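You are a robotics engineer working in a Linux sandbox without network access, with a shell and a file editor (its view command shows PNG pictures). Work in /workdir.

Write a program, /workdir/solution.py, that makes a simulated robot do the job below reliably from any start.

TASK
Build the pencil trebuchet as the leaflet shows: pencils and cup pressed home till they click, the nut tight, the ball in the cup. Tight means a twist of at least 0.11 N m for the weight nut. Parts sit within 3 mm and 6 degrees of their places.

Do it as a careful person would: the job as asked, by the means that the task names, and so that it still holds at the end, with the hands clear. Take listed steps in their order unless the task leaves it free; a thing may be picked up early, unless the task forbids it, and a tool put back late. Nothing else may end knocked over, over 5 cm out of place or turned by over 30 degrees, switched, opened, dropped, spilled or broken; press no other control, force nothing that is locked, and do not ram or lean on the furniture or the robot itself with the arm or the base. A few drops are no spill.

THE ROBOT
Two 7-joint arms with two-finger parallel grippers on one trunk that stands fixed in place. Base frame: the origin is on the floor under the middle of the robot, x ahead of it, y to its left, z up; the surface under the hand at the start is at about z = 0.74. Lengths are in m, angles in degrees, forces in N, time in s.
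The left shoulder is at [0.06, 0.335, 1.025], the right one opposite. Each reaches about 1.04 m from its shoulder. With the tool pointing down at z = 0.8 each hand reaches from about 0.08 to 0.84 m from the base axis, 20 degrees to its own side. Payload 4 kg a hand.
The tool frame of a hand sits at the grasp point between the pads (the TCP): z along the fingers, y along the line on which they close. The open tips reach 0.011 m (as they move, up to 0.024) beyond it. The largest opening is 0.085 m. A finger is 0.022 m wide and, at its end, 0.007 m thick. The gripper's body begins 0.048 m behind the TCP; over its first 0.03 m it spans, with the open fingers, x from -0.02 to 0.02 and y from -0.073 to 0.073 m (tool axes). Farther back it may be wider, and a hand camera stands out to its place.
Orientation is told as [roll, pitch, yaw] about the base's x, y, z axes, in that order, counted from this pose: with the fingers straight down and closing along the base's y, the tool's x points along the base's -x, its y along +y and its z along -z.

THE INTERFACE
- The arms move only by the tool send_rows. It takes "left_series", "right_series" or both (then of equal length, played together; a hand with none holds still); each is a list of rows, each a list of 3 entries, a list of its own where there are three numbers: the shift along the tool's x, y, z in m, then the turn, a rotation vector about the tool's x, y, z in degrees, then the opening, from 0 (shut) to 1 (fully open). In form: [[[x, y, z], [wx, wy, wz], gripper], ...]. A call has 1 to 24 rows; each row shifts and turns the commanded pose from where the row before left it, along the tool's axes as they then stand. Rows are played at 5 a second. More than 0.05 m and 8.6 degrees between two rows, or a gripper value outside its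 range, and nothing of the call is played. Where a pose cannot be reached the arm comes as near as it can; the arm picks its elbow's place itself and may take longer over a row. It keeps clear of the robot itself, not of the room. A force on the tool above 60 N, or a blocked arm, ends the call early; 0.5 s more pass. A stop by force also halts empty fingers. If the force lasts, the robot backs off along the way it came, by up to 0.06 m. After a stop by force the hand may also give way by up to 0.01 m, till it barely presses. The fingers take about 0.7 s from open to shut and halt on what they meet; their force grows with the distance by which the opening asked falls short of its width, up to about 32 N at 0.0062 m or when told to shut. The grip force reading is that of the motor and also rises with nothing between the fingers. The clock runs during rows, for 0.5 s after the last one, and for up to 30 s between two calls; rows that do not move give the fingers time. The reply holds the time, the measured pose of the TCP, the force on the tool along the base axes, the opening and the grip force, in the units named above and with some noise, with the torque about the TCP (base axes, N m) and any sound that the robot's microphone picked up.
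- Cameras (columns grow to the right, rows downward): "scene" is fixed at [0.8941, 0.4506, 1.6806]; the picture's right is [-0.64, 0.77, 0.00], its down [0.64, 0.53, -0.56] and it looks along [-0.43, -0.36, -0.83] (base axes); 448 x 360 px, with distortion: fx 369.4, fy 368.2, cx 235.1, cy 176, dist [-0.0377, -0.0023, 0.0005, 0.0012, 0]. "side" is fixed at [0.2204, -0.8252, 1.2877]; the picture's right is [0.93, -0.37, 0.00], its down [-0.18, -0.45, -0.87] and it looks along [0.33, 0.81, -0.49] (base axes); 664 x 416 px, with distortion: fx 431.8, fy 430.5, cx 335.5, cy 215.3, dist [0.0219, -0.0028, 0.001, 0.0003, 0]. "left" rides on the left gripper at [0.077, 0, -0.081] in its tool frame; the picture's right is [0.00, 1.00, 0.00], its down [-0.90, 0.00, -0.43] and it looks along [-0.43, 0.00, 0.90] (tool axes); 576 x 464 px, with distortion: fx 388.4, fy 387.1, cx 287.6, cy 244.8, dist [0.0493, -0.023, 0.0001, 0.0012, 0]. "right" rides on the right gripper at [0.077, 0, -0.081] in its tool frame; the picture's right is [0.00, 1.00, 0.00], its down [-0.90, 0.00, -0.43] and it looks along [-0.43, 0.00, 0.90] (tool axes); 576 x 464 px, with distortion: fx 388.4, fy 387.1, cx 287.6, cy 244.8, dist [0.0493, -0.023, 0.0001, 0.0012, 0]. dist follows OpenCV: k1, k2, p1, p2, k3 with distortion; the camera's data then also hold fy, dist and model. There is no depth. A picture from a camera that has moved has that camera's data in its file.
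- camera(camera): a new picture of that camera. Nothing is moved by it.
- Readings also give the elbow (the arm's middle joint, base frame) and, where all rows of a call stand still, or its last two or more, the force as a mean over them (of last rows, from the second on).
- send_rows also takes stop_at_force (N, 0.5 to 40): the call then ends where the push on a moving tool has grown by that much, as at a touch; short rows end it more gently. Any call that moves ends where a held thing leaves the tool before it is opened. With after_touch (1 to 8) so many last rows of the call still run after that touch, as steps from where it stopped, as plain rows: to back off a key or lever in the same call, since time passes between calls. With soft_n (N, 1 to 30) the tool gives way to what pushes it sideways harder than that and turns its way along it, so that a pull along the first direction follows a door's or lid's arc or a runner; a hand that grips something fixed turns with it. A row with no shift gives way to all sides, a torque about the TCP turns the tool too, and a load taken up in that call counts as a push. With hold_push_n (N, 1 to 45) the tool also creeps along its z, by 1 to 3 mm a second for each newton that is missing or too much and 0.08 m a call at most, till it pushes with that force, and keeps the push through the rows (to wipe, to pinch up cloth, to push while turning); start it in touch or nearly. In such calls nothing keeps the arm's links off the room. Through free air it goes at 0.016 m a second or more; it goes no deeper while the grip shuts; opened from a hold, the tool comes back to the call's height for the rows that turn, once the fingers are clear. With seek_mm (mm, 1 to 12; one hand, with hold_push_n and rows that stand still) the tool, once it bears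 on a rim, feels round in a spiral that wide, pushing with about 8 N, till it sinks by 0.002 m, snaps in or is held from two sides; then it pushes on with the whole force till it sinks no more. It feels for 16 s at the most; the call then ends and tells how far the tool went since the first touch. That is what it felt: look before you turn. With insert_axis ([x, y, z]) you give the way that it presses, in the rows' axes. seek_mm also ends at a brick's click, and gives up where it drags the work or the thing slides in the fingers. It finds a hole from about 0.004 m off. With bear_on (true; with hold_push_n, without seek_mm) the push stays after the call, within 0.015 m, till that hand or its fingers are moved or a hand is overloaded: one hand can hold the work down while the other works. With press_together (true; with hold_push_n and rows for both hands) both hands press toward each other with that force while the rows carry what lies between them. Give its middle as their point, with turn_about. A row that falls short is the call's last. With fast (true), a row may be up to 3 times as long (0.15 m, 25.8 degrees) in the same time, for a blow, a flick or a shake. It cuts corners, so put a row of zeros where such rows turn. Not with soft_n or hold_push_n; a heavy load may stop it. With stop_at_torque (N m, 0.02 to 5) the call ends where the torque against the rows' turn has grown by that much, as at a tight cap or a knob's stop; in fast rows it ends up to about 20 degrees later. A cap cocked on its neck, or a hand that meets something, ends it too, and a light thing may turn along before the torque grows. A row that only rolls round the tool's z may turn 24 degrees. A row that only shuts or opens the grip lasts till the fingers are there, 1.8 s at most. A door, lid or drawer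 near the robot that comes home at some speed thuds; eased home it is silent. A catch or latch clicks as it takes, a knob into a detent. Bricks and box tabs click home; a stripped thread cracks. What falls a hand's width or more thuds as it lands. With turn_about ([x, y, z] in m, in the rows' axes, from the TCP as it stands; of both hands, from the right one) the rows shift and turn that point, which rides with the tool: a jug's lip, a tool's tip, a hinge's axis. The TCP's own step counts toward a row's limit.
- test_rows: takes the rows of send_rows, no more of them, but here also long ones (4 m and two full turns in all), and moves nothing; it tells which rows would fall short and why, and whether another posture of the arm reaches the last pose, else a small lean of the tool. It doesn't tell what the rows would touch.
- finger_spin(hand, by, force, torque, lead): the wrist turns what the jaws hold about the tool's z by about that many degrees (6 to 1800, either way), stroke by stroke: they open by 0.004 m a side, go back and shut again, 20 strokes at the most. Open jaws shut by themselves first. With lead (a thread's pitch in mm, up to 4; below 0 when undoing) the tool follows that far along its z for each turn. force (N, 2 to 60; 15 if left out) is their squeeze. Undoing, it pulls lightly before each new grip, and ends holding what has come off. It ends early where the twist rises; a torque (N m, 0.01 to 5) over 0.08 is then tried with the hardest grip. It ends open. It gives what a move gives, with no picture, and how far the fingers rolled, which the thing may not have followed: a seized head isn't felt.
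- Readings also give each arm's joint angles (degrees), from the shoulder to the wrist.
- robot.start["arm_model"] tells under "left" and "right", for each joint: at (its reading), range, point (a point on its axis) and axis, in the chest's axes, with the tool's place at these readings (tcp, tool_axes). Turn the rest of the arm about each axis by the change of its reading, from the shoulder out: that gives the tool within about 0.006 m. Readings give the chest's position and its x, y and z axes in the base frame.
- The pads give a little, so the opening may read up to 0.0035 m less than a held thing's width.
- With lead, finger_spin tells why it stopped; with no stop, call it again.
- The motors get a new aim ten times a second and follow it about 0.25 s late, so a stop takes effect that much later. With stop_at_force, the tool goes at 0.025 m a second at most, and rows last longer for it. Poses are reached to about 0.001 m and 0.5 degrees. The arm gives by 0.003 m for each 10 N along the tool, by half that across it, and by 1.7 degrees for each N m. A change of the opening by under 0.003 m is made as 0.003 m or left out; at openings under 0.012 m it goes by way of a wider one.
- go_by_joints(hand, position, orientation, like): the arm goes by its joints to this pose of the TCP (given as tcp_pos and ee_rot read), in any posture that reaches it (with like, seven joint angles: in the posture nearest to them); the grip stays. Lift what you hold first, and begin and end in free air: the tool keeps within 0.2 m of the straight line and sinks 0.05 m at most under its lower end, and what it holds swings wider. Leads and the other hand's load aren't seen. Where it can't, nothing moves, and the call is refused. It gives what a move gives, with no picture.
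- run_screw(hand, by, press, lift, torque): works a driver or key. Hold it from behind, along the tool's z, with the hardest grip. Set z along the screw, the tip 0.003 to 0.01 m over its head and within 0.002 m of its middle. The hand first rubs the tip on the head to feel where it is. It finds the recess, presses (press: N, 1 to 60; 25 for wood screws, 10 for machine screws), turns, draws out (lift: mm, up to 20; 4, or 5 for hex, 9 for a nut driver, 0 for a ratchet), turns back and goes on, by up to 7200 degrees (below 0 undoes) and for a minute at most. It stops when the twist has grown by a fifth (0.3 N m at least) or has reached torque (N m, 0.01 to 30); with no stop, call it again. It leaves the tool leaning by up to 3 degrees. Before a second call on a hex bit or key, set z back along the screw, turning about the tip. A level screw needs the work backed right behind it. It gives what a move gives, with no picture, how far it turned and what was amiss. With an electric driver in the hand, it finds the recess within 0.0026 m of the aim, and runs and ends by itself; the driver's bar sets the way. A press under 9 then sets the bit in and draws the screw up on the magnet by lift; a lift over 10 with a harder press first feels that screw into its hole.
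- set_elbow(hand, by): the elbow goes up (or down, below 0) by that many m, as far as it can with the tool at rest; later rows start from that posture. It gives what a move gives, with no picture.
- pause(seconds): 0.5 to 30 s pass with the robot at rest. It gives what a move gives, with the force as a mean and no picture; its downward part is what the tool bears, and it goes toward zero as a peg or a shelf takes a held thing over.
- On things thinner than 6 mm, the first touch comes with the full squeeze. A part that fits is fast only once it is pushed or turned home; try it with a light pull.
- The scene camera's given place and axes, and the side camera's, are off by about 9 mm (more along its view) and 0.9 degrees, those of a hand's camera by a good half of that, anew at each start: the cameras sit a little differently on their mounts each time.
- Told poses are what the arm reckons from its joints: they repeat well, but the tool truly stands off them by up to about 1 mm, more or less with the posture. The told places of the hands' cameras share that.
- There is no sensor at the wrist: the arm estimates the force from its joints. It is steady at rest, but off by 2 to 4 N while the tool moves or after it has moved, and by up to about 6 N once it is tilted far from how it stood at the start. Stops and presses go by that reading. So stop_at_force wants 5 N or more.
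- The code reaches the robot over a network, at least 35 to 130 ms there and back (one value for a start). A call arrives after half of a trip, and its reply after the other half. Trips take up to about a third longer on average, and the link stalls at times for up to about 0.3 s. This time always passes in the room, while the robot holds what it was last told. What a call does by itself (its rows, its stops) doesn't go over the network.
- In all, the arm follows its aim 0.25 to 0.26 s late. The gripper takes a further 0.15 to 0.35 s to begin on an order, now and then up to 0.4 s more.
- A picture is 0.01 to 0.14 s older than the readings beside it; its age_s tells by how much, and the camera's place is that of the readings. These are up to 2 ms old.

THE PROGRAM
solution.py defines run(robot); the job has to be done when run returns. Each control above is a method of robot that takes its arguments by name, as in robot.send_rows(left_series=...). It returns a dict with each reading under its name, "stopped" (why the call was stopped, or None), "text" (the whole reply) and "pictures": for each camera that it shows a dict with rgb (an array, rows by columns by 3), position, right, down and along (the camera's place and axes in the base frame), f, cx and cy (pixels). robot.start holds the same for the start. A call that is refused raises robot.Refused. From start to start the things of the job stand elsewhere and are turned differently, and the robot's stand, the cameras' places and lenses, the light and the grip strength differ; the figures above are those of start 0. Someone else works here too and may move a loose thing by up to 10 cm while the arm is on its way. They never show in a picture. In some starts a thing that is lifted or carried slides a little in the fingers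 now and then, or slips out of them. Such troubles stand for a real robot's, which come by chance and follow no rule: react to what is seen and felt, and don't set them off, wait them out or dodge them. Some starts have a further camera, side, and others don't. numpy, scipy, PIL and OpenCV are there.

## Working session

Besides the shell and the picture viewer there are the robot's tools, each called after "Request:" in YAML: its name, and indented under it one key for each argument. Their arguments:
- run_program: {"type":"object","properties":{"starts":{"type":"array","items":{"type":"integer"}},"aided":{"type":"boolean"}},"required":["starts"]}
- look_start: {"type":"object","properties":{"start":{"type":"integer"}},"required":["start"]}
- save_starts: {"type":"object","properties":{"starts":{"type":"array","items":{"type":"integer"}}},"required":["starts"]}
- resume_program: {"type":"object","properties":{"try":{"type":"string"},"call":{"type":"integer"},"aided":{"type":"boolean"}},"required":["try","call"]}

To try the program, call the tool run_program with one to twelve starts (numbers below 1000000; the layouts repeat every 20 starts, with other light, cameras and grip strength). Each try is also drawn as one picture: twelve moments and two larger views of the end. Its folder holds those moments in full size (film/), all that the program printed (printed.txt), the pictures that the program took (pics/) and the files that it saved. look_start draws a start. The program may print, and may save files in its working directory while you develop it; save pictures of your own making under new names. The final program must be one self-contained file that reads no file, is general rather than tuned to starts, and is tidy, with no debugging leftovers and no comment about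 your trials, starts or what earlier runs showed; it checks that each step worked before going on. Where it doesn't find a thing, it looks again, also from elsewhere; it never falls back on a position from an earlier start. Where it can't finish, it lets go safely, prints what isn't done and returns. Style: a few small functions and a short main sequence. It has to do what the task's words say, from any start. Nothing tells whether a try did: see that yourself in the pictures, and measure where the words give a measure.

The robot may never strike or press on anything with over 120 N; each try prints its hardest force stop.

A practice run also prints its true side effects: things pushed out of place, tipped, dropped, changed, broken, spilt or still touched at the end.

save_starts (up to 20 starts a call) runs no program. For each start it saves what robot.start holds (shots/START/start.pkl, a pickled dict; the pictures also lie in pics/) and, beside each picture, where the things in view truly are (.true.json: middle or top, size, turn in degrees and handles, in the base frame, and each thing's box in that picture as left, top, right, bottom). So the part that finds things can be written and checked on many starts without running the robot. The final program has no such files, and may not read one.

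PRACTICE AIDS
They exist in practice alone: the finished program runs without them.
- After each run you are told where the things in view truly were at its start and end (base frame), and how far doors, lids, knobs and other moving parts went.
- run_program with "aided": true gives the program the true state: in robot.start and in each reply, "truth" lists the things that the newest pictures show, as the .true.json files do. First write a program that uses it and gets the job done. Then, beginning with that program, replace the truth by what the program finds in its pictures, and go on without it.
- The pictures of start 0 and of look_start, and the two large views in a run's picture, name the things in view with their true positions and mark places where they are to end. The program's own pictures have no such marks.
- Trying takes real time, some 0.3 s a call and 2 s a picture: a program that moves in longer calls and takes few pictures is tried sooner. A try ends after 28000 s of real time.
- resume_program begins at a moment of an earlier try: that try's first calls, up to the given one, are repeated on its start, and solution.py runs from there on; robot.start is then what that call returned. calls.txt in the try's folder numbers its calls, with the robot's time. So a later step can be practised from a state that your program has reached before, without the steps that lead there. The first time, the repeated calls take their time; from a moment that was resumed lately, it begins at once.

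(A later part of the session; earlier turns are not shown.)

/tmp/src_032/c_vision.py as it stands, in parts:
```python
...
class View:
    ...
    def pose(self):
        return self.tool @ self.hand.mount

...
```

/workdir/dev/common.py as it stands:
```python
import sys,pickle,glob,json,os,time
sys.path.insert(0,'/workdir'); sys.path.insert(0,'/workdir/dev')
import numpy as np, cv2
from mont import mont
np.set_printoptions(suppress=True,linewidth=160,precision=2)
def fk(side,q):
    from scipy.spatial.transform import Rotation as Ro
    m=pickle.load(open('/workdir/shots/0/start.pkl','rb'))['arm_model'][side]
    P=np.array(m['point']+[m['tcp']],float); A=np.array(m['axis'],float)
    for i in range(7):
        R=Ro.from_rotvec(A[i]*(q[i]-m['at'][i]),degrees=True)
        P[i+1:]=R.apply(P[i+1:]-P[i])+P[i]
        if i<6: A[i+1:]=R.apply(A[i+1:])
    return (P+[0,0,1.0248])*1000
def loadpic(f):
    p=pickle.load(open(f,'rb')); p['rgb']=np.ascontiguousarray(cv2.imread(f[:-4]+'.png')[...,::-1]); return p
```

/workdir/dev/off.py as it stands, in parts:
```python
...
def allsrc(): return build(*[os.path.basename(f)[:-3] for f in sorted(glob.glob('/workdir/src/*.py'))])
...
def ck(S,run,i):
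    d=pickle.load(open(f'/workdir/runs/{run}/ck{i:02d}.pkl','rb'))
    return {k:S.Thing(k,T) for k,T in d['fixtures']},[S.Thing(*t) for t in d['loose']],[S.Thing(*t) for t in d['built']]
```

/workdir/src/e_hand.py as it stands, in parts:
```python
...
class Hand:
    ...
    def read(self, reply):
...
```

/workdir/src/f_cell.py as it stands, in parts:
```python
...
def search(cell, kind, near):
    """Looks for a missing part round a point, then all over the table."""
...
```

```bash
cd /workdir/runs; grep -c leant 041*/log.txt; awk '/===== step 18/,0' 041_start86/log.txt | cut -c1-220 | head -70; grep "loose" 041_start86/log.txt
```

```text
041_start80/log.txt:0
041_start84/log.txt:0
041_start86/log.txt:0
041_start87/log.txt:0
041_start88/log.txt:0
041_start89/log.txt:0
[818] ===== step 18 fit the cup cpu 98
[820] send r15 [717. -211.6 829.1] r[-14.9 0.2 90.3] F[0.4 1.5 -0.5] w48.8 g0.0 q[20 50 16 72 -14 44 -92] | 
[824] send r20 [725.1 -191.6 829.4] r[14.9 -0.1 -134.4] F[1.4 -0.3 -0.5] w48.8 g0.0 q[14 57 -8 57 23 61 17] | 
[828] send r11 [736.6 -231.6 829.4] r[-15.1 0.2 165.6] F[0.3 -0.7 -1.2] w48.8 g0.1 | 
[832] send r8 [737.8 -209.3 826.2] r[0.2 0.1 -149.7] F[0.3 -1.1 -1.2] w59.6 g0.0 | 
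[834] locate 0834_r cup 1 merit 0.88 at [737.9 -209.7 750. ] d [0.4 -0. 0. ] rot [-0. -0. -0.]
[835] send r5 [738. -208.9 806.5] r[0.2 0.1 -149.8] F[0.6 0.4 -1.1] w37.6 g0.2 | 
[836] send r4 [738. -210.3 806. ] r[0.1 0. -149.8] F[1.6 -1.7 -0.6] w37.6 g0.0 | 
[837] send r4 [737.9 -209.3 805.8] r[0.1 0. -149.8] F[0.1 1.3 0.1] w37.6 g0.1 | 
[838] send r4 [738. -209.5 806.6] r[0.2 0.1 -149.8] F[1.7 -0.7 -1.2] w37.6 g0.1 | 
[839] send r9 force=8 [738.2 -209.2 771.8] r[0.2 0.1 -149.8] F[0.5 0.3 -1.2] w37.6 g0.0 | 
[840] send r1 [738.2 -209.2 771.9] r[0.2 0.1 -149.8] F[0.4 0.3 -1.4] w30.1 g20.1 | 
[841] send r1 [738.2 -209.1 771.9] r[0.2 0.1 -149.8] F[0.4 0.3 -1.4] w30.1 g19.9 | 
[843] send r24 [422.7 -44.5 812.5] r[0.2 0.3 -119.7] F[0.7 -0.3 -1. ] w30.1 g20.5 q[25 39 -19 102 18 42 6] | 
[844] send r1 [423. -44.2 812.7] r[0.1 0.3 -119.8] F[0.8 -0.5 -1.1] w30.1 g19.8 | 
[845] send r4 [422.6 -43.8 802. ] r[0.1 0.3 -119.8] F[1.2 -0.6 -0.7] w30.1 g19.9 | 
[846] send r4 [422.7 -43.5 802.1] r[0.1 0.3 -119.8] F[-0.4 -1.2 -1.3] w30.1 g20.1 | 
[847] send r8 force=6 [422.9 -42.6 773.6] r[0.1 0.3 -119.8] F[0.4 -1.4 -0.6] w30.1 g20.1 | 
[848] send r4 force=6 [423.2 -43.2 771.9] r[0.2 0.3 -119.8] F[0.5 -0.7 1.9] w30.1 g20.1 | 
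[849] send r1 [423.1 -43.4 770.5] r[0.1 0.3 -119.8] F[0.3 -0.4 0.1] w40.0 g0.1 | 
[850] send r1 [423.3 -43.3 770.8] r[0.2 0.3 -119.8] F[0.4 -0.5 0.2] w40.0 g0.0 | 
[851] send r4 [423.4 -43.7 816. ] r[0.2 0.4 -119.8] F[0.1 0. -1. ] w40.0 g0.0 | 
[853] send r7 [436.8 -62.3 832.6] r[-14.9 0.1 -149.5] F[0.6 0.6 -1.9] w40.0 g0.1 | 
[854] set_ hand=right by=0.1 [436.7 -62. 833.1] r[-14.9 0.1 -149.4] F[0.8 0.2 -0.3] w40.0 g0.1 | right hand out of reach, approached as far as the arm can: row 1
[858] send r11 [400.8 -40.6 834. ] r[14.9 -0.2 -89.4] F[1.7 -0.3 -1.4] w40.0 g0.0 | 
[862] send r24 [422.8 -61.2 834.5] r[-0.2 -10. 90.4] F[1. -1. -0.9] w40.0 g0.2 q[47 33 23 110 -34 40 -90] | 
[863] send r1 [422.9 -61.2 834.5] r[-0.3 -10. 90.7] F[1. -0.9 -0.9] w40.0 g0.1 | 
[867] send r19 [471.3 -400.2 1040.9] r[0. 0.1 -179.9] F[1.1 0.2 -1.5] w40.0 g0.1 q[5 16 19 90 -5 75 15] | 
[869] send l23 [426.4 -45.1 825.4] r[-0.3 0.3 -149. ] F[-3.7 -0.4 0. ] w59.9 g0.1 q[56 43 18 88 -15 52 -64] | 
[871] locate 0871_l cup 1 merit 0.01 at [424. -43.3 749.9] d [0.9 0.8 0. ] rot [0. -0. 0.]
[871] TROUBLE the cup is not where it was
[873] send l23 [471.3 399.3 1041.1] r[0. 0.2 -179.7] F[-3.2 0.3 -0.8] w59.9 g0.1 q[6 16 21 90 -6 75 16] | 
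[875] send r19 [432. -64.8 832.6] r[-14.8 0.2 -164.8] F[1.6 -1.7 -1.5] w40.0 g0.1 q[26 34 1 107 -24 39 8] | 
[879] send r11 [402.8 -35.5 833.6] r[15. -0.1 -104.6] F[0.5 -0.2 -1.9] w40.0 g0.1 | 
[883] send r23 [423.2 -61.3 834.5] r[-0.2 -9.8 90.4] F[0.3 -0.3 -1.3] w40.0 g0.0 q[56 35 37 110 -44 45 -82] | 
[884] set_ hand=right by=0.1 [423.2 -61.1 834.5] r[-0.2 -9.8 90.5] F[-0.2 0. -1.3] w40.0 g0.0 | right hand out of reach, approached as far as the arm can: row 1
[888] send r15 [377.7 -17.2 968. ] r[0.4 30.2 150.5] F[0.2 0.8 -1.3] w40.0 g0.0 q[84 25 28 100 22 59 -100] | 
[892] send r9 [441.5 31.6 834.8] r[-15.1 0.2 120.2] F[1.4 -0.3 -0.9] w40.0 g0.0 | 
[896] send r16 [445.4 63. 835.2] r[15.1 -0.2 -134.3] F[0.1 0.1 -1. ] w40.0 g0.1 q[51 46 -6 80 22 59 -21] | 
[900] send r18 [445.6 27.5 834.8] r[14.8 -0.1 -29.5] F[1.7 -0.3 -1. ] w40.0 g0.0 q[13 43 -41 102 42 35 75] | 
[901] set_ hand=right by=0.1 [446. 27.6 835.1] r[14.9 -0.1 -29.6] F[1. 0.2 -1. ] w40.0 g0.1 | right hand out of reach, approached as far as the arm can: row 1
[905] send r22 [470.6 -399.6 1040.4] r[-0.1 -0.2 179.9] F[1.5 0.2 -1.4] w40.0 g0.2 q[2 16 16 90 -4 76 14] | 
[907] send l23 [452.7 33.6 827. ] r[0. -15.3 45.4] F[-1.3 2.2 -2.1] w59.9 g0.0 q[42 40 -7 96 27 49 68] | 
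[909] locate 0909_l cup 1 merit 0.88 at [459. 45.8 750.1] d [-0.6 0.3 0.1] rot [0. -0. -0.2]
[910] send l5 [455.6 38.2 807.7] r[0.1 -15.3 44.9] F[-0.1 1.8 -3.2] w38.0 g0.0 | 
[911] send l4 [451.7 38.6 806.6] r[0.1 -15.3 44.9] F[-2.1 1.1 -2.2] w38.0 g0.0 | 
[912] send l4 [452. 39. 807.] r[0.1 -15.3 44.9] F[-3.2 0.9 -0.1] w38.0 g0.1 | 
[913] send l4 [452.2 38.4 807.9] r[0.1 -15.3 44.9] F[-3.3 2.1 -0.2] w38.0 g0.0 | 
[914] send l9 force=8 [459.1 45.4 772.8] r[0.1 -15.3 44.9] F[-3.4 0.1 -1.6] w38.0 g0.1 | 
[915] send l1 [459. 45.5 772.7] r[0.1 -15.4 44.9] F[-3. 0.9 -1.8] w29.2 g20.1 | 
[916] send l1 [458.9 45.5 772.8] r[0.1 -15.4 44.9] F[-3.1 0.7 -1.8] w29.2 g20.1 | 
[918] send l21 [559. 244.8 1002.7] r[-0.1 -15.8 82.6] F[-2.4 1.7 0.2] w29.2 g18.9 q[19 30 0 76 16 78 74] | 
[920] follow 0920_l cup 1 merit 0.78 at [558.8 245.9 980.8] d [-0.2 0.9 0.6] rot [-0.1 -0.1 -0. ]
[920] locate 0920_l arm 1 merit 0.59 at [565.9 104.1 955.6] d [-1.1 -0.4 0. ] rot [0. 0. 0.1]
[921] send l7 [553.8 216.5 975.2] r[-0.1 -15.8 82.6] F[-1.9 0.9 -2.8] w29.2 g19.8 | 
[922] send l4 [551.7 217.7 975.4] r[-0.1 -15.8 82.6] F[-2. -0.6 0. ] w29.2 g20.3 | 
[923] send l4 [552.1 216.9 974.6] r[-0.1 -15.8 82.6] F[-0.3 0.1 0. ] w29.2 g20.2 | 
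[924] send l4 [551.7 217. 975.1] r[0.1 -16. 82.5] F[-2.8 0.9 -2.2] w29.2 g20.0 | 
[925] send r1 [471.1 -399.4 1070.7] r[-0.1 -0.1 180. ] F[0.9 0.7 -2.1] w10.1 g0.0 | 
[926] go_b hand=right ition=[0.47, -0.4, 1.07] ation=[0, 0, 180] like=[-25, 17, -25, 85, 8, 80, 0] [470.1 -400. 1069.9] r[0.1 0. 180. ] F[0.3 0. -2.1] w10.1 g0.0 | 
[926] TROUBLE the right arm has no way to where it should go
[927] send l1 [551.5 217.5 975.4] r[0.2 -16.1 82.5] F[-1.8 1.4 -3.7] w29.2 g20.4 | 
[928] send l4 force=15 [551.3 217.5 988. ] r[0.1 -16.1 82.5] F[-2.2 2.1 -4. ] w29.2 g20.3 | 
[930] send l3 [557.2 244.2 1002.8] r[0.2 -15.8 82.6] F[-2.3 0.2 -1.3] w29.2 g19.9 | 
[932] follow 0932_l cup 1 merit 0.78 at [556.8 245.2 980.4] d [-0.2 0. -0. ] rot [-0. 0.2 -0. ]
[932] locate 0932_l arm 1 merit 0.61 at [566.2 104.6 955.7] d [0.3 0.5 0. ] rot [0. 0. 0.]
[933] send l7 [554.4 217. 976.3] r[0.3 -15.8 82.5] F[0. 1.4 0.1] w29.2 g19.8 | 
[934] send l4 [552.5 217.5 975. ] r[0.2 -15.8 82.5] F[0.7 1.1 0.5] w29.2 g20.0 | 
[935] send l4 [552.4 217.6 974.8] r[0.2 -15.8 82.5] F[-0.2 -0.1 1.5] w29.2 g20.0 | 
[936] send r1 [470. -400.3 1069.7] r[0.1 0. 180. ] F[0.2 0.1 -2.3] w10.1 g0.0 | 
[117] loose base [571.9 71.3 752. ] t0; left tray [534.6 354.6 756.9] t0; right tray [550.7 -202.5 750.8] t0; leaflet [853. 50.6 873.8] t0; pencil [648.5 275.1 837. ] t0; pencil [649.2 327. 837. ] t0; pencil [649.8 379. 837. ] t0; pencil [650.5 431. 837. ] t0; brace [468. 385.4 762. ] t0; brace [522.9 384.7 762.1] t0; prop [660.9 -272.2 833.4] t0; arm [546.8 -142.4 789. ] t0; grip [444.3 3.6 755.6] t1; grip [425.3 371. 765.9] t1; grip [721.8 395.2 756.3] t1; grip [579. 488.5 747.5] t91; block [455.9 157.8 759.9] t0; block [420.7 60.8 758. ] t1; nut [529.7 -245.4 756. ] t7; cup [739.3 -209.4 746.8] t1; ball [368.1 -155.2 750.2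] t3; weight [590.8 -295.5 752.9] t1; weight [801.1 -267.1 743.9] t2; weight [519.8 -111.3 753.1] t1;
```

```bash
cd /workdir/runs; awk '/===== step 3 /,0' 041_start89/log.txt | cut -c1-200 | head -48;  grep "loose" 041_start89/log.txt
```

```text
[264] ===== step 3 fit the pencil cpu 56
[264] TROUBLE the pencil cannot be reached
[266] send l9 [503.7 -49.5 922.1] r[-15.2 0.1 164.9] F[-0.7 -2.1 -1. ] w16.6 g0.1 | 
[270] send l13 [462.5 50. 922.3] r[14.9 0.3 -120.2] F[1.3 -3. -2.6] w16.6 g0.0 q[46 23 13 105 -6 38 -89] | 
[274] send l24 [431.5 8.5 922.2] r[-14.8 3.7 59.6] F[1.1 -1.6 -0.8] w16.6 g0.2 q[15 27 -36 104 25 40 57] | 
[275] send l3 [428.7 4.3 922.2] r[-15.4 0.2 44.6] F[0.7 -1.6 -1.9] w16.6 g0.1 | 
[276] set_ hand=left by=0.1 [428.7 4.3 922.1] r[-15.4 0.2 44.7] F[0.5 -1.8 -2.4] w16.6 g0.2 | left hand out of reach, approached as far as the arm can: row 1
[278] TROUBLE the pencil cannot be reached
[280] send l3 [427.8 5.1 922.1] r[-15.4 0.2 44.7] F[1.2 -2. -2.2] w16.6 g0.0 | 
[284] send l13 [534.4 -8.9 922.3] r[14.7 0.4 119.9] F[-0.2 -2. -0.1] w16.6 g0.0 q[30 48 2 57 -14 83 35] | 
[288] send l18 [460.8 50.8 922.2] r[14.9 0.2 -120.1] F[1.3 -1.4 -1.2] w16.6 g0.0 q[64 25 39 106 -24 40 -73] | 
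[289] set_ hand=left by=0.1 [461.1 50.8 922.2] r[14.9 0.2 -120.2] F[1.3 -1.4 0.1] w16.6 g0.0 | left hand out of reach, approached as far as the arm can: row 1
[291] TROUBLE the pencil cannot be reached
[293] send l3 [461. 50.8 922.1] r[14.9 0.2 -120.2] F[1.2 -1.3 0. ] w16.6 g0.0 | 
[297] send l13 [502.6 -48.6 922.3] r[-15.2 0.2 164.6] F[1.4 -2.2 -0.7] w16.6 g0.0 q[54 49 15 56 2 82 -28] | 
[301] send l19 [427.1 4.8 922.7] r[-15.2 0.1 44.5] F[2.3 -2.3 -1.7] w16.6 g0.0 q[24 24 -22 105 14 38 82] | 
[303] TROUBLE the pencil cannot be reached
[305] send l3 [427.3 4.8 922.5] r[-15.2 0.1 44.6] F[2.2 -2.3 -1.6] w16.6 g0.0 | 
[309] send l13 [534.1 -8.9 921.8] r[14.7 0.4 119.9] F[0.1 -0.8 -0.6] w16.6 g0.1 q[26 49 -6 57 -9 82 32] | 
[313] send l18 [460.9 50.7 922.2] r[14.7 0.3 -120.1] F[1.5 -2.6 -0.6] w16.6 g0.0 q[57 24 29 106 -17 39 -80] | 
[315] TROUBLE the pencil cannot be reached
[317] send l3 [460.9 50.6 922.4] r[14.7 0.3 -120.2] F[1.3 -2.6 -0.3] w16.6 g0.0 | 
[321] send l13 [502.8 -48.8 922.8] r[-15.3 0.4 164.5] F[1.2 -1.2 -2.2] w16.6 g0.1 q[54 49 15 57 3 82 -28] | 
[325] send l19 [427.5 4.5 922.9] r[-15.2 0.1 44.5] F[0.5 -1.8 -0.5] w16.6 g0.2 q[25 24 -21 104 13 38 83] | 
[327] TROUBLE the pencil cannot be reached
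[329] send l3 [427.7 4.4 922.4] r[-15.2 0.1 44.6] F[0.2 -1.7 -0.4] w16.6 g0.1 | 
[333] send l13 [534.3 -9. 922.5] r[14.8 0.2 119.9] F[-1.3 -1.4 -0.1] w16.6 g0.1 q[26 49 -6 56 -8 82 31] | 
[337] send l18 [460.6 49.7 922.8] r[15.3 0.4 -120.6] F[2.1 -1.8 -0.4] w16.6 g0.1 q[58 24 30 106 -18 39 -78] | 
[339] TROUBLE the pencil cannot be reached
[341] send l3 [461.9 50.6 922.1] r[15.2 0.4 -120.1] F[1.1 -1.6 -0.4] w16.6 g0.0 | 
[345] send l13 [502.9 -49.5 921.9] r[-15.3 0.3 164.6] F[0.1 -1. -0.8] w16.6 g0.1 q[53 49 14 56 3 82 -28] | 
[349] send l19 [427.5 4. 923. ] r[-15.5 0.1 44.4] F[0.1 -0.8 -1.5] w16.6 g0.2 q[25 24 -21 105 13 38 83] | 
[351] TROUBLE the pencil cannot be reached
[353] send l3 [427.5 4. 922.7] r[-15.4 0.2 44.5] F[0.2 -0.8 -1.3] w16.6 g0.0 | 
[357] send l13 [534.6 -9.2 922. ] r[14.8 0.4 119.7] F[-0.1 -1.6 -0.5] w16.6 g0.0 q[27 49 -5 56 -10 82 32] | 
[361] send l18 [460.9 50.3 921.9] r[14.9 0.4 -120.4] F[2.4 -1.9 -1.9] w16.6 g0.1 q[59 24 32 106 -19 39 -78] | 
[363] TROUBLE the pencil cannot be reached
[365] send l3 [461. 50.3 921.8] r[14.9 0.5 -120.5] F[2.4 -1.8 -1.7] w16.6 g0.1 | 
[369] send l13 [502.9 -49.3 922. ] r[-15.2 0.2 164.6] F[1.7 0.1 -0.4] w16.6 g0.1 q[54 49 16 56 2 82 -28] | 
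[373] send l19 [427.8 4.5 922.4] r[-15.1 0.2 44.4] F[3. -2.7 0.3] w16.6 g0.0 q[26 24 -20 104 12 38 84] | 
[375] TROUBLE the pencil cannot be reached
[377] send l3 [427.8 4.4 922.3] r[-15. 0.2 44.5] F[3.1 -2.7 0.2] w16.6 g0.0 | 
[381] send l13 [534.4 -9.3 922. ] r[14.8 0.3 119.6] F[-1.7 -1.3 -0.3] w16.6 g0.1 q[27 49 -5 56 -9 82 32] | 
[385] send l18 [461.1 49.3 922.2] r[15.2 0.4 -120.4] F[1.9 -1.7 -0.4] w16.6 g0.1 q[59 24 31 106 -18 39 -78] | 
[387] TROUBLE the pencil cannot be reached
[389] send l3 [461.3 49.3 921.9] r[15.2 0.5 -120.4] F[1.9 -1.8 -0.4] w16.6 g0.0 | 
[393] send l13 [502.8 -49.5 921.6] r[-15.2 0.3 164.5] F[-0.7 -0.5 -0.7] w16.6 g0.1 q[54 49 15 57 2 82 -28] | 
[397] send l19 [427.4 3.9 922.7] r[-15.1 -0.1 44.6] F[2. -1.2 -1.3] w16.6 g0.0 q[26 24 -20 104 13 38 83] | 
[114] loose base [420.2 -67.5 752.2] t0; left tray [400.7 197.5 756.9] t0; right tray [393.5 -342.6 751.2] t0; leaflet [701.1 -68.9 873.7] t0; pencil [515.7 119.6 837. ] t0; pencil [515.7 171.6 837. ] t0; pencil [515.7 223.6 837. ] t0; pencil [515.6 275.6 837. ] t0; brace [333.7 227.5 762. ] t0; brace [388.7 227.5 762.1] t0; prop [499.5 -418.5 833.7] t0; arm [393. -282.5 789.3] t0; grip [355.4 353.5 756.3] t1; grip [581. 205.5 756.2] t1; grip [558.6 57.3 756.4] t0; grip [274.4 192.6 765.7] t0; block [528.9 336.3 759.1] t0; block [253.9 -151.7 760. ] t1; nut [585.4 -297.5 747.4] t1; cup [275.6 -11.8 749.3] t8; ball [445.2 -372.5 760. ] t2; weight [519.2 -534.2 744.4] t3; weight [570.1 -129.9 744.9] t2; weight [497.3 -288.3 774.8] t13;
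```

View /workdir/runs/041_start89/film.png

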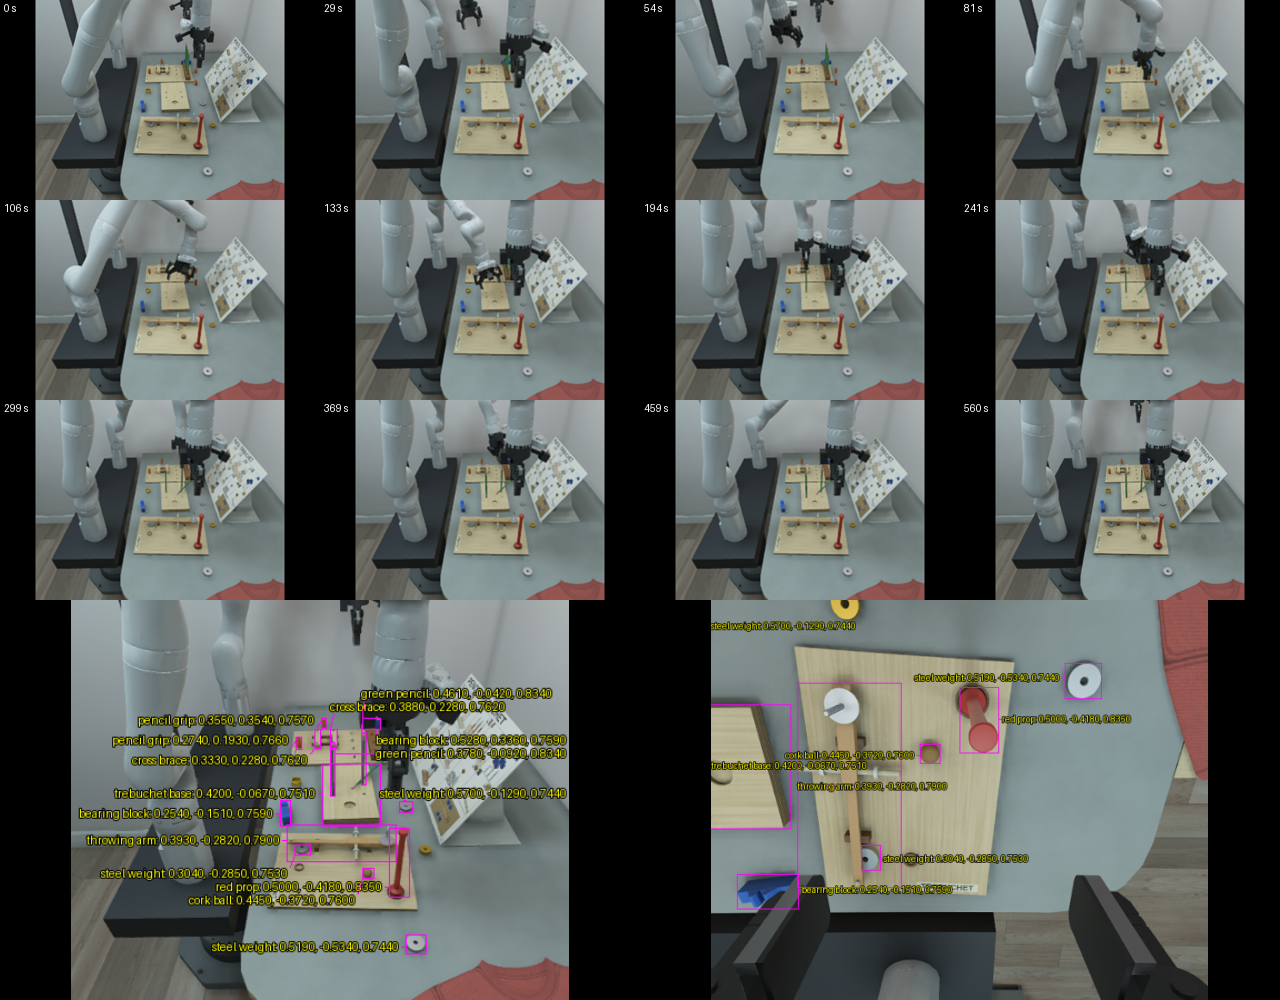

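```bash
cd /workdir/runs; awk '/===== step 1 /,/===== step 3 /' 041_start89/log.txt | cut -c1-200 | grep -n -B8 -A45 "TROUBLE a part" | cut -d- -f2- | head -90; ls 041_start89/v02*png
```

```text
[150] send l5 [514.5 172.2 951.2] r[-0.1 0.2 -149.9] F[1. -1.6 0.7] w14.8 g0.1 | 
[151] send l4 [514.2 172.1 951.6] r[-0.1 0.2 -149.9] F[0.3 -1.4 -0.7] w14.8 g0.0 | 
[152] send l4 [514.9 171.2 951.6] r[-0.1 0.2 -149.9] F[1. -1.8 -0.4] w14.8 g0.1 | 
[153] send l4 [514.2 170.7 951.6] r[-0.1 0.3 -149.9] F[0.6 -1.5 0.9] w14.8 g0.1 | 
[154] send l9 force=8 [513.8 171.1 916.3] r[-0.1 0.2 -149.9] F[0.9 -1.8 -0.2] w14.8 g0.1 | 
[155] send l1 [513.9 171.1 916.3] r[-0.1 0.2 -149.9] F[1. -1.8 -0.2] w7.0 g43.6 | 
[156] send l1 [513.9 171.1 916.3] r[-0.1 0.2 -149.9] F[1.1 -1.9 -0.3] w7.0 g43.3 | 
[158] send l13 [472.8 -8.9 941.1] r[-0.3 0.3 -172.9] F[0.3 -1. -1. ] w0.0 g35.4 q[46 35 10 77 -6 68 -42] | stopped in row 10 (left hand): the held thing left the tool; the commanded pose is now the me
12:[158] TROUBLE a part slipped in the fingers
[159] send l1 [472.7 -8.5 941. ] r[-0.1 0.3 -172.9] F[0.2 -1. -0.8] w0.0 g35.5 | 
14:[159] TROUBLE a part slipped in the fingers
[160] send l1 [472.8 -8.5 941.1] r[-0.1 0.3 -172.9] F[0.1 -0.8 -0.9] w0.0 g35.8 | 
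16:[160] TROUBLE a part slipped in the fingers
[161] send l1 [472.7 -8.5 941. ] r[-0.1 0.3 -172.9] F[0.1 -1. -0.8] w0.0 g35.3 | 
18:[161] TROUBLE a part slipped in the fingers
[162] send l1 [472.7 -8.5 941. ] r[-0.1 0.3 -172.9] F[0.1 -1. -0.9] w0.0 g35.4 | 
20:[162] TROUBLE a part slipped in the fingers
[163] send l1 [472.7 -8.5 941. ] r[-0.1 0.3 -172.9] F[0. -1. -0.9] w0.0 g35.6 | 
22:[163] TROUBLE a part slipped in the fingers
[164] send l1 [472.7 -8.5 941. ] r[-0.1 0.3 -172.9] F[0. -1. -0.9] w10.0 g0.0 | 
[165] send l1 [472.8 -8.5 941.1] r[-0.1 0.3 -172.9] F[0. -0.9 -0.7] w10.0 g0.1 | 
[166] send l4 [472.3 -8.7 986.7] r[-0.1 0.3 -172.9] F[0.4 -2.5 -2.7] w10.0 g0.1 | 
[168] send l5 [483.4 6.9 989.5] r[14.7 0.5 -165. ] F[0.1 -0.9 -0.8] w10.0 g0.1 | 
[172] send l13 [442.6 -92.8 989.6] r[-15. 0.5 119.8] F[1. -0.9 -1.7] w10.0 g0.1 q[55 37 -1 67 16 75 0] | 
[176] send l16 [391.8 -18.7 981.5] r[-15.2 -10.1 14.8] F[2.1 -3.2 -1.4] w10.0 g0.0 q[24 18 -31 103 18 44 104] | 
[180] send l14 [514.8 31.9 978.7] r[-0.1 30.4 45. ] F[-0.9 -0.8 0.3] w10.0 g0.1 q[5 47 -30 60 -7 86 108] | 
[181] set_ hand=left by=0.1 [514.3 31.8 979.1] r[-0.2 30.4 44.9] F[0.6 -0.2 -0.5] w10.0 g0.1 | left hand out of reach, approached as far as the arm can: row 1
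[185] send l12 [459.9 -50.9 920.3] r[14.8 0.4 15. ] F[0.2 0.1 -0.9] w10.0 g0.0 | 
[189] send l18 [535.7 5.7 919.9] r[14.9 0.4 135.1] F[-0.1 -0.6 -1. ] w10.0 g0.1 q[38 46 24 65 -31 80 33] | 
[190] set_ hand=left by=0.1 [535.6 5.6 919.7] r[14.9 0.4 135.1] F[0. -1.4 -1.6] w10.0 g0.0 | left hand out of reach, approached as far as the arm can: row 1
[194] send l18 [449.7 43.3 920.4] r[15.1 0.2 -105. ] F[1.1 -1.3 -1.1] w10.0 g0.0 q[79 30 56 107 -30 44 -85] | 
[195] set_ hand=left by=0.1 [449.6 43.3 919.9] r[15.1 0.2 -105.1] F[0.6 -1.3 -1.6] w10.0 g0.1 | left hand out of reach, approached as far as the arm can: row 1
[199] send l11 [515.7 223.5 971.6] r[0.2 0.2 -149.9] F[-0.6 -3. -1.3] w36.6 g0.0 | 
[201] locate 0201_l pencil 1 merit 0.78 at [514.3 223.6 837. ] d [-1.4 0. 0. ] rot [-0. -0. 0.]
[202] send l5 [514.4 223.2 951.5] r[0.2 0.2 -150.4] F[1.2 -0.9 0.6] w14.8 g0.1 | 
[203] send l4 [514.2 223.7 951.1] r[0.2 0.2 -150.4] F[0.1 -0.8 0.9] w14.8 g0.0 | 
[204] send l9 force=8 [514.4 223.5 917.1] r[0.2 0.1 -150.4] F[0.1 -1.6 0.4] w14.8 g0.1 | 
[205] send l1 [514.4 223.5 917.2] r[0.2 0.2 -150.4] F[0.2 -1.6 0.6] w7.0 g43.4 | 
[206] send l1 [514.4 223.5 917.2] r[0.2 0.2 -150.4] F[0.1 -1.6 0.6] w7.0 g43.3 | 
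[208] send l18 [460.7 -57. 938.6] r[0.6 0.2 -179.7] F[1.1 -1.7 -0.5] w7.0 g43.1 q[44 38 0 72 0 69 -44] | 
[210] follow 0210_l pencil 1 merit 0.70 at [460.2 -57.1 852.6] d [-0.5 -0.1 -5.8] rot [-0.1 0.3 -0. ]
[210] locate 0210_l base 1 merit 0.82 at [420.1 -67.3 751.7] d [0. 0.3 -0.1] rot [-0. -0. -0.1]
[211] send l5 [461.1 -42.5 938.3] r[0. 0.7 -179.7] F[1.1 -1.2 0.1] w7.0 g44.0 | 
[212] send l4 [460.9 -42.8 936.8] r[0. 0.7 -179.7] F[1. -1.2 0. ] w7.0 g44.1 | 
[213] send l6 force=6 [461.1 -43. 922.4] r[-0.1 0.6 -179.7] F[1. -1.5 1.5] w7.0 g43.6 | 
[214] send l5 force=6 [461. -43. 917.] r[0. 0.7 -179.7] F[1.2 -2.3 0.4] w7.0 g43.2 | 
[215] send l1 [461.1 -42.8 916. ] r[0. 0.7 -179.7] F[1.4 -2.6 0.6] w7.0 g43.4 | 
[216] send l1 [461.3 -42.7 914.7] r[0. 0.7 -179.7] F[0.6 -0.9 0.6] w7.0 g44.0 | 
[217] send l1 [461.1 -42.9 913.8] r[0. 0.7 -179.7] F[1.3 -1.2 1.3] w7.0 g43.8 | 
[218] send l1 [461.1 -42.9 913.3] r[0. 0.7 -179.7] F[0.8 -0.9 2.5] w7.0 g43.7 | 
[219] send l1 [461.2 -43. 913.1] r[0. 0.7 -179.7] F[0.7 -0.7 4.9] w7.0 g43.9 | 
[220] send l1 [461.3 -43.1 913.1] r[-0.1 0.6 -179.7] F[0.4 -0.3 6.7] w7.0 g43.7 | 
[221] send l1 [461.4 -43.3 913.1] r[-0.1 0.6 -179.7] F[0.1 -0.1 8.2] w7.0 g43.7 | 
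[222] send l1 [461.6 -43.5 913. ] r[-0.1 0.6 -179.7] F[-0.3 0.1 9.6] w7.0 g43.3 | 
[223] send l1 [461.6 -43.7 912.9] r[-0.2 0.6 -179.7] F[-0.3 0.4 11. ] w7.0 g43.8 | 
[224] send l1 [462. -43.4 912.8] r[0. 0.6 -179.7] F[-0.4 -0.4 12.6] w7.0 g43.7 | 
[225] send l1 [461.8 -43.8 912.8] r[-0.2 0.7 -179.7] F[0.4 0.2 13.7] w7.0 g44.2 | 
[226] send l1 [461.3 -43.1 912. ] r[0. 0.9 -179.7] F[-2.1 1.1 14.3] w7.0 g43.6 | heard: snap
[227] send l1 [462.2 -43. 911.7] r[-0.1 0.8 -179.7] F[-0.1 -1.2 -1.4] w16.6 g0.0 | 
[228] send l1 [462.2 -43. 911.9] r[-0.1 0.8 -179.7] F[0. -1.3 -1.5] w16.6 g0.1 | 
[229] send l4 [461. -42.8 948.1] r[0. 0.8 -179.7] F[1.7 -0.6 -2.9] w16.6 g0.0 | 
[231] locate 0231_l base 1 merit 0.83 at [420.1 -67.4 751.7] d [-0. -0.1 -0.1] rot [0. 0. -0.]
[231] locate 0231_l pencil 1 merit 0.79 at [461.4 -42.5 833.4] d [-0.2 0.1 0. ] rot [0. -0. -0.]
[231] ===== step 2 fit the pencil cpu 55
041_start89/v0201_l.png
041_start89/v0210_l.png
041_start89/v0231_l.png
041_start89/v0235_l.png
041_start89/v0247_l.png
041_start89/v0264_l.png
041_start89/v0268_l.png
041_start89/v0272_l.png
041_start89/v0278_l.png
041_start89/v0282_l.png
041_start89/v0286_l.png
041_start89/v0291_l.png
041_start89/v0295_l.png
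041_start89/v0299_l.png
```

```bash
cd /workdir/runs; python3 - <<'E'
import cv2,numpy as np,glob
fs=[glob.glob(f'041_start89/v{t:04d}_?.png')[0] for t in (187,192,197,268,272,278)] if 0 else sorted(glob.glob('041_start89/v01[89]*.png'))[-3:]+['041_start89/v0268_l.png','041_start89/v0272_l.png','041_start89/v0278_l.png']
ims=[cv2.imread(f) for f in fs]; print(fs)
cv2.imwrite('/tmp/m.png',np.vstack([np.hstack(ims[:3]),np.hstack(ims[3:])]))
E
cd ../dev; python3 - <<'E'
from off import *
S=allsrc(); np.set_printoptions(suppress=True,precision=1)
F,L,B=ck(S,'041_start89',3)
for t in L+B:
    if t.kind=='pencil': print(t.pose[:3,3],t.pose[:3,2]*100,t.middle)
E
```

```text
['041_start89/v0187_l.png', '041_start89/v0192_l.png', '041_start89/v0197_l.png', '041_start89/v0268_l.png', '041_start89/v0272_l.png', '041_start89/v0278_l.png']
[530.4  72.3 765.5] [-54.1 -84.1  -0.1] [483.3  -1.  765.4]
[377.6 -44.1 746.3] [  0.    0.1 100. ] [377.6 -44.  833.4]
[461.5 -42.5 746.3] [  0.    0.1 100. ] [461.5 -42.4 833.4]
[378.5 -92.1 746.4] [  0.    0.1 100. ] [378.5 -92.  833.5]
```

View /tmp/m.png

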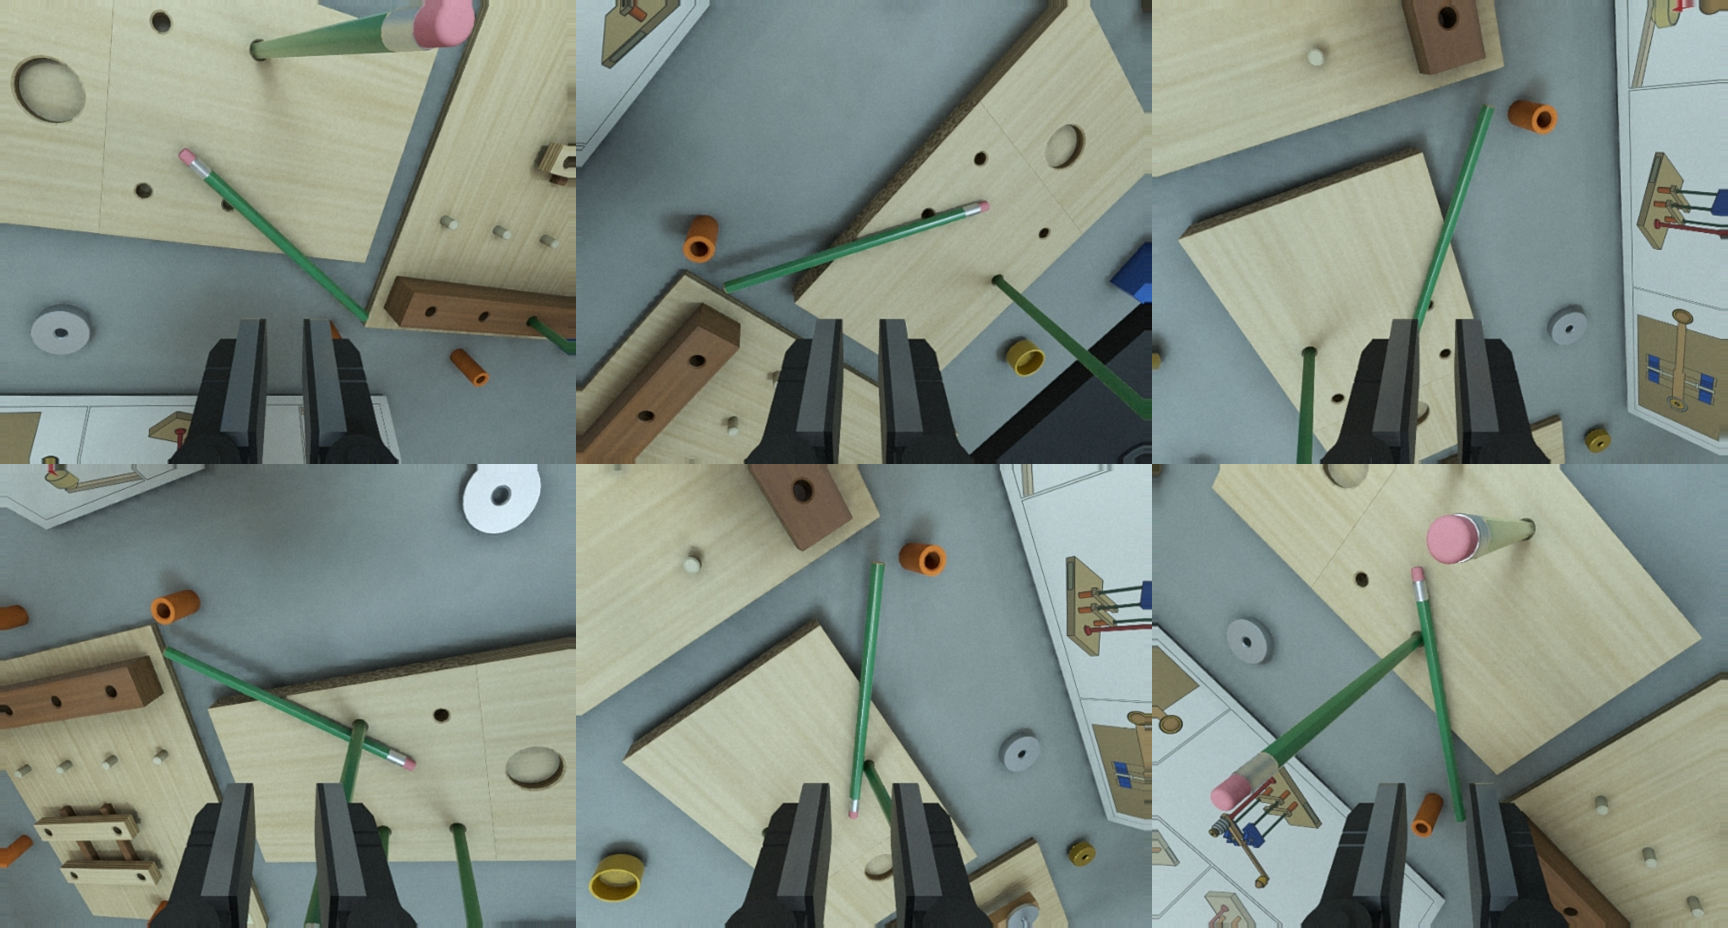

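```bash
cd /workdir/runs; python3 - <<'E'
import glob,re
n=0;steps=0
for f in sorted(glob.glob('0[2-4]*_start*/log.txt')):
    L=open(f).read().split('\n')
    if not any('step -1' in l for l in L): continue
    n+=1; st=''; out=[]; k=0
    for l in L:
        m=re.search(r'===== step (\d+) (.*) cpu',l)
        if m: st=m.group(1)+':'+m.group(2).split()[-1]; k+=1
        if 'left the tool' in l and re.search(r' w0\.\d ',l):
            p=re.search(r'send \w(\d+).*?\[([^\]]*)\].*row (\d+)',l); out.append(f"{st} row{p.group(3)}/{p.group(1)} [{p.group(2)}]")
    steps+=k
    if out: print(f.split('/')[0],k,out)
print(n,steps)
E
grep -h -B3 -A14 "TROUBLE the left arm was held up" 041_start88/log.txt | cut -c1-250 | head -24;  grep -h -B7 -A3 "TROUBLE the fingers missed the weight" 041_start88/log.txt | cut -c1-200
```

```text
034_start56 18 ['17:nut row8/17 [634.2 -23.4 886.7]']
034_start70 21 ['16:weight row7/22 [743.6 -191.5 836.4]']
041_start87 21 ['15:weight row6/23 [437.4 -366.8 826.2]', '17:nut row7/17 [684.9 -140.1 862.6]']
041_start89 4 ['1:pencil row10/13 [472.8 -8.9 941.1]']
24 471
[529] send l1 [778.3 212.5 762.7] r[-0.5 14.8 92.7] F[1.8 1.8 0. ] w70.0 g35.4 | 
[530] send l1 [778.3 212.5 762.7] r[-0.5 14.8 92.7] F[1.8 1.9 -0.1] w70.0 g35.1 | 
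[531] send l12 [775.2 211.5 919.4] r[-0.6 14.9 92.7] F[1.4 -0.1 -0.5] w70.0 g35.8 | left hand out of reach, approached as far as the arm can: row 6 (row 6: joint 4 at its end (1 is at the shoulder); short by 0.01 m and 0.0 degrees)
[531] TROUBLE the left arm was held up
[532] send l1 [775.5 211.6 919.1] r[-0.6 14.9 92.8] F[1.4 -0.1 -0.6] w70.0 g35.6 | 
[533] send l4 force=15 [773.6 211.9 931.6] r[-1. 14.9 92.7] F[1. -0.2 -0.7] w70.0 g35.7 | 
[534] go_b hand=left ition=[0.47, 0.4, np.float64(1.0928949398841727)] ation=[0, 0, 180] like=[25, 17, 25, 85, -8, 80, 0] [469.6 399.8 1093.1] r[0.1 0. 179.8] F[1.2 -1.1 -0.1] w70.0 g35.6 | 
[536] send l21 [477.4 -22.7 965.3] r[-0.6 14.7 -177.1] F[1.9 1.2 -0.2] w70.0 g35.1 q[55 30 13 85 6 57 -50] | 
[538] follow 0538_l block 1 merit 0.61 at [475.3 -22.5 962.2] d [-0.5 0. 0. ] rot [0.1 -0.6 0.1]
[538] locate 0538_l pencil 4 merit 0.67 at [514.8 -20.5 833.9] d [-0.6 0.8 -0. ] rot [0. -0. -0.1]
[539] send l5 [477.3 -22.2 945.8] r[-0.8 14.2 -177.1] F[1.3 0.8 -1.2] w70.0 g35.4 | 
[540] send l4 [474.4 -22.6 946.5] r[-0.8 14.2 -177.1] F[0.9 -0.5 0.9] w70.0 g35.6 | 
[541] send l4 [475.7 -23.2 947.6] r[-0.8 14.2 -177.1] F[1.4 0.7 -1.3] w70.0 g35.7 | 
[542] send l4 [474.8 -22.6 946.5] r[-0.8 14.2 -177. ] F[-0.6 1.1 -1.1] w70.0 g35.7 | 
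[543] send l8 force=6 [474.8 -22.8 929.2] r[-0.8 14.2 -177.1] F[2.4 1.3 -0.9] w70.0 g35.5 | 
[544] send l5 force=6 [475.3 -22.8 925.7] r[-0.6 14.3 -177. ] F[1.5 2.4 3. ] w70.0 g36.0 | 
[545] send l1 [475.4 -22. 923.6] r[-0.6 14.3 -177. ] F[0.9 1.1 1. ] w80.1 g0.1 | 
[546] send l1 [475.4 -22. 923.7] r[-0.6 14.3 -177. ] F[0.9 1.1 0.9] w80.1 g0.1 | 
[630] send r1 [680.8 -169.5 764.9] r[-0.1 -0.1 98.3] F[3. -0.4 1.3] w0.0 g26.2 | 
[631] send r1 [680.8 -169.5 764.9] r[-0.1 -0.1 98.3] F[3. -0.5 1.3] w41.1 g0.0 | 
[632] send r1 [680.8 -169.6 764.8] r[-0.1 -0.1 98.3] F[3. -0.5 1.3] w41.1 g0.1 | 
[633] send r1 [680.8 -169.5 764.8] r[-0.1 -0.1 98.3] F[3.1 -0.5 1.2] w0.0 g18.2 | 
[634] send r1 [680.8 -169.6 764.9] r[-0.1 -0.1 98.3] F[3. -0.4 1.2] w0.0 g19.0 | 
[635] send r1 [680.8 -169.6 764.9] r[-0.1 -0.1 98.3] F[3. -0.4 1.2] w41.7 g0.0 | 
[636] send r1 [680.8 -169.6 764.8] r[-0.1 -0.1 98.3] F[3.1 -0.5 1.2] w41.7 g0.1 | 
[636] TROUBLE the fingers missed the weight
[637] send r1 [680.8 -169.5 764.9] r[-0.1 -0.1 98.3] F[3. -0.4 1.3] w51.7 g0.0 | 
[638] send r1 [680.8 -169.6 764.8] r[-0.1 -0.1 98.3] F[3.1 -0.4 1.2] w51.7 g0.0 | 
[639] send r4 [680.2 -169.4 809.3] r[-0.1 -0.1 98.3] F[1.8 -1.4 -0.2] w51.7 g0.1 | 
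```

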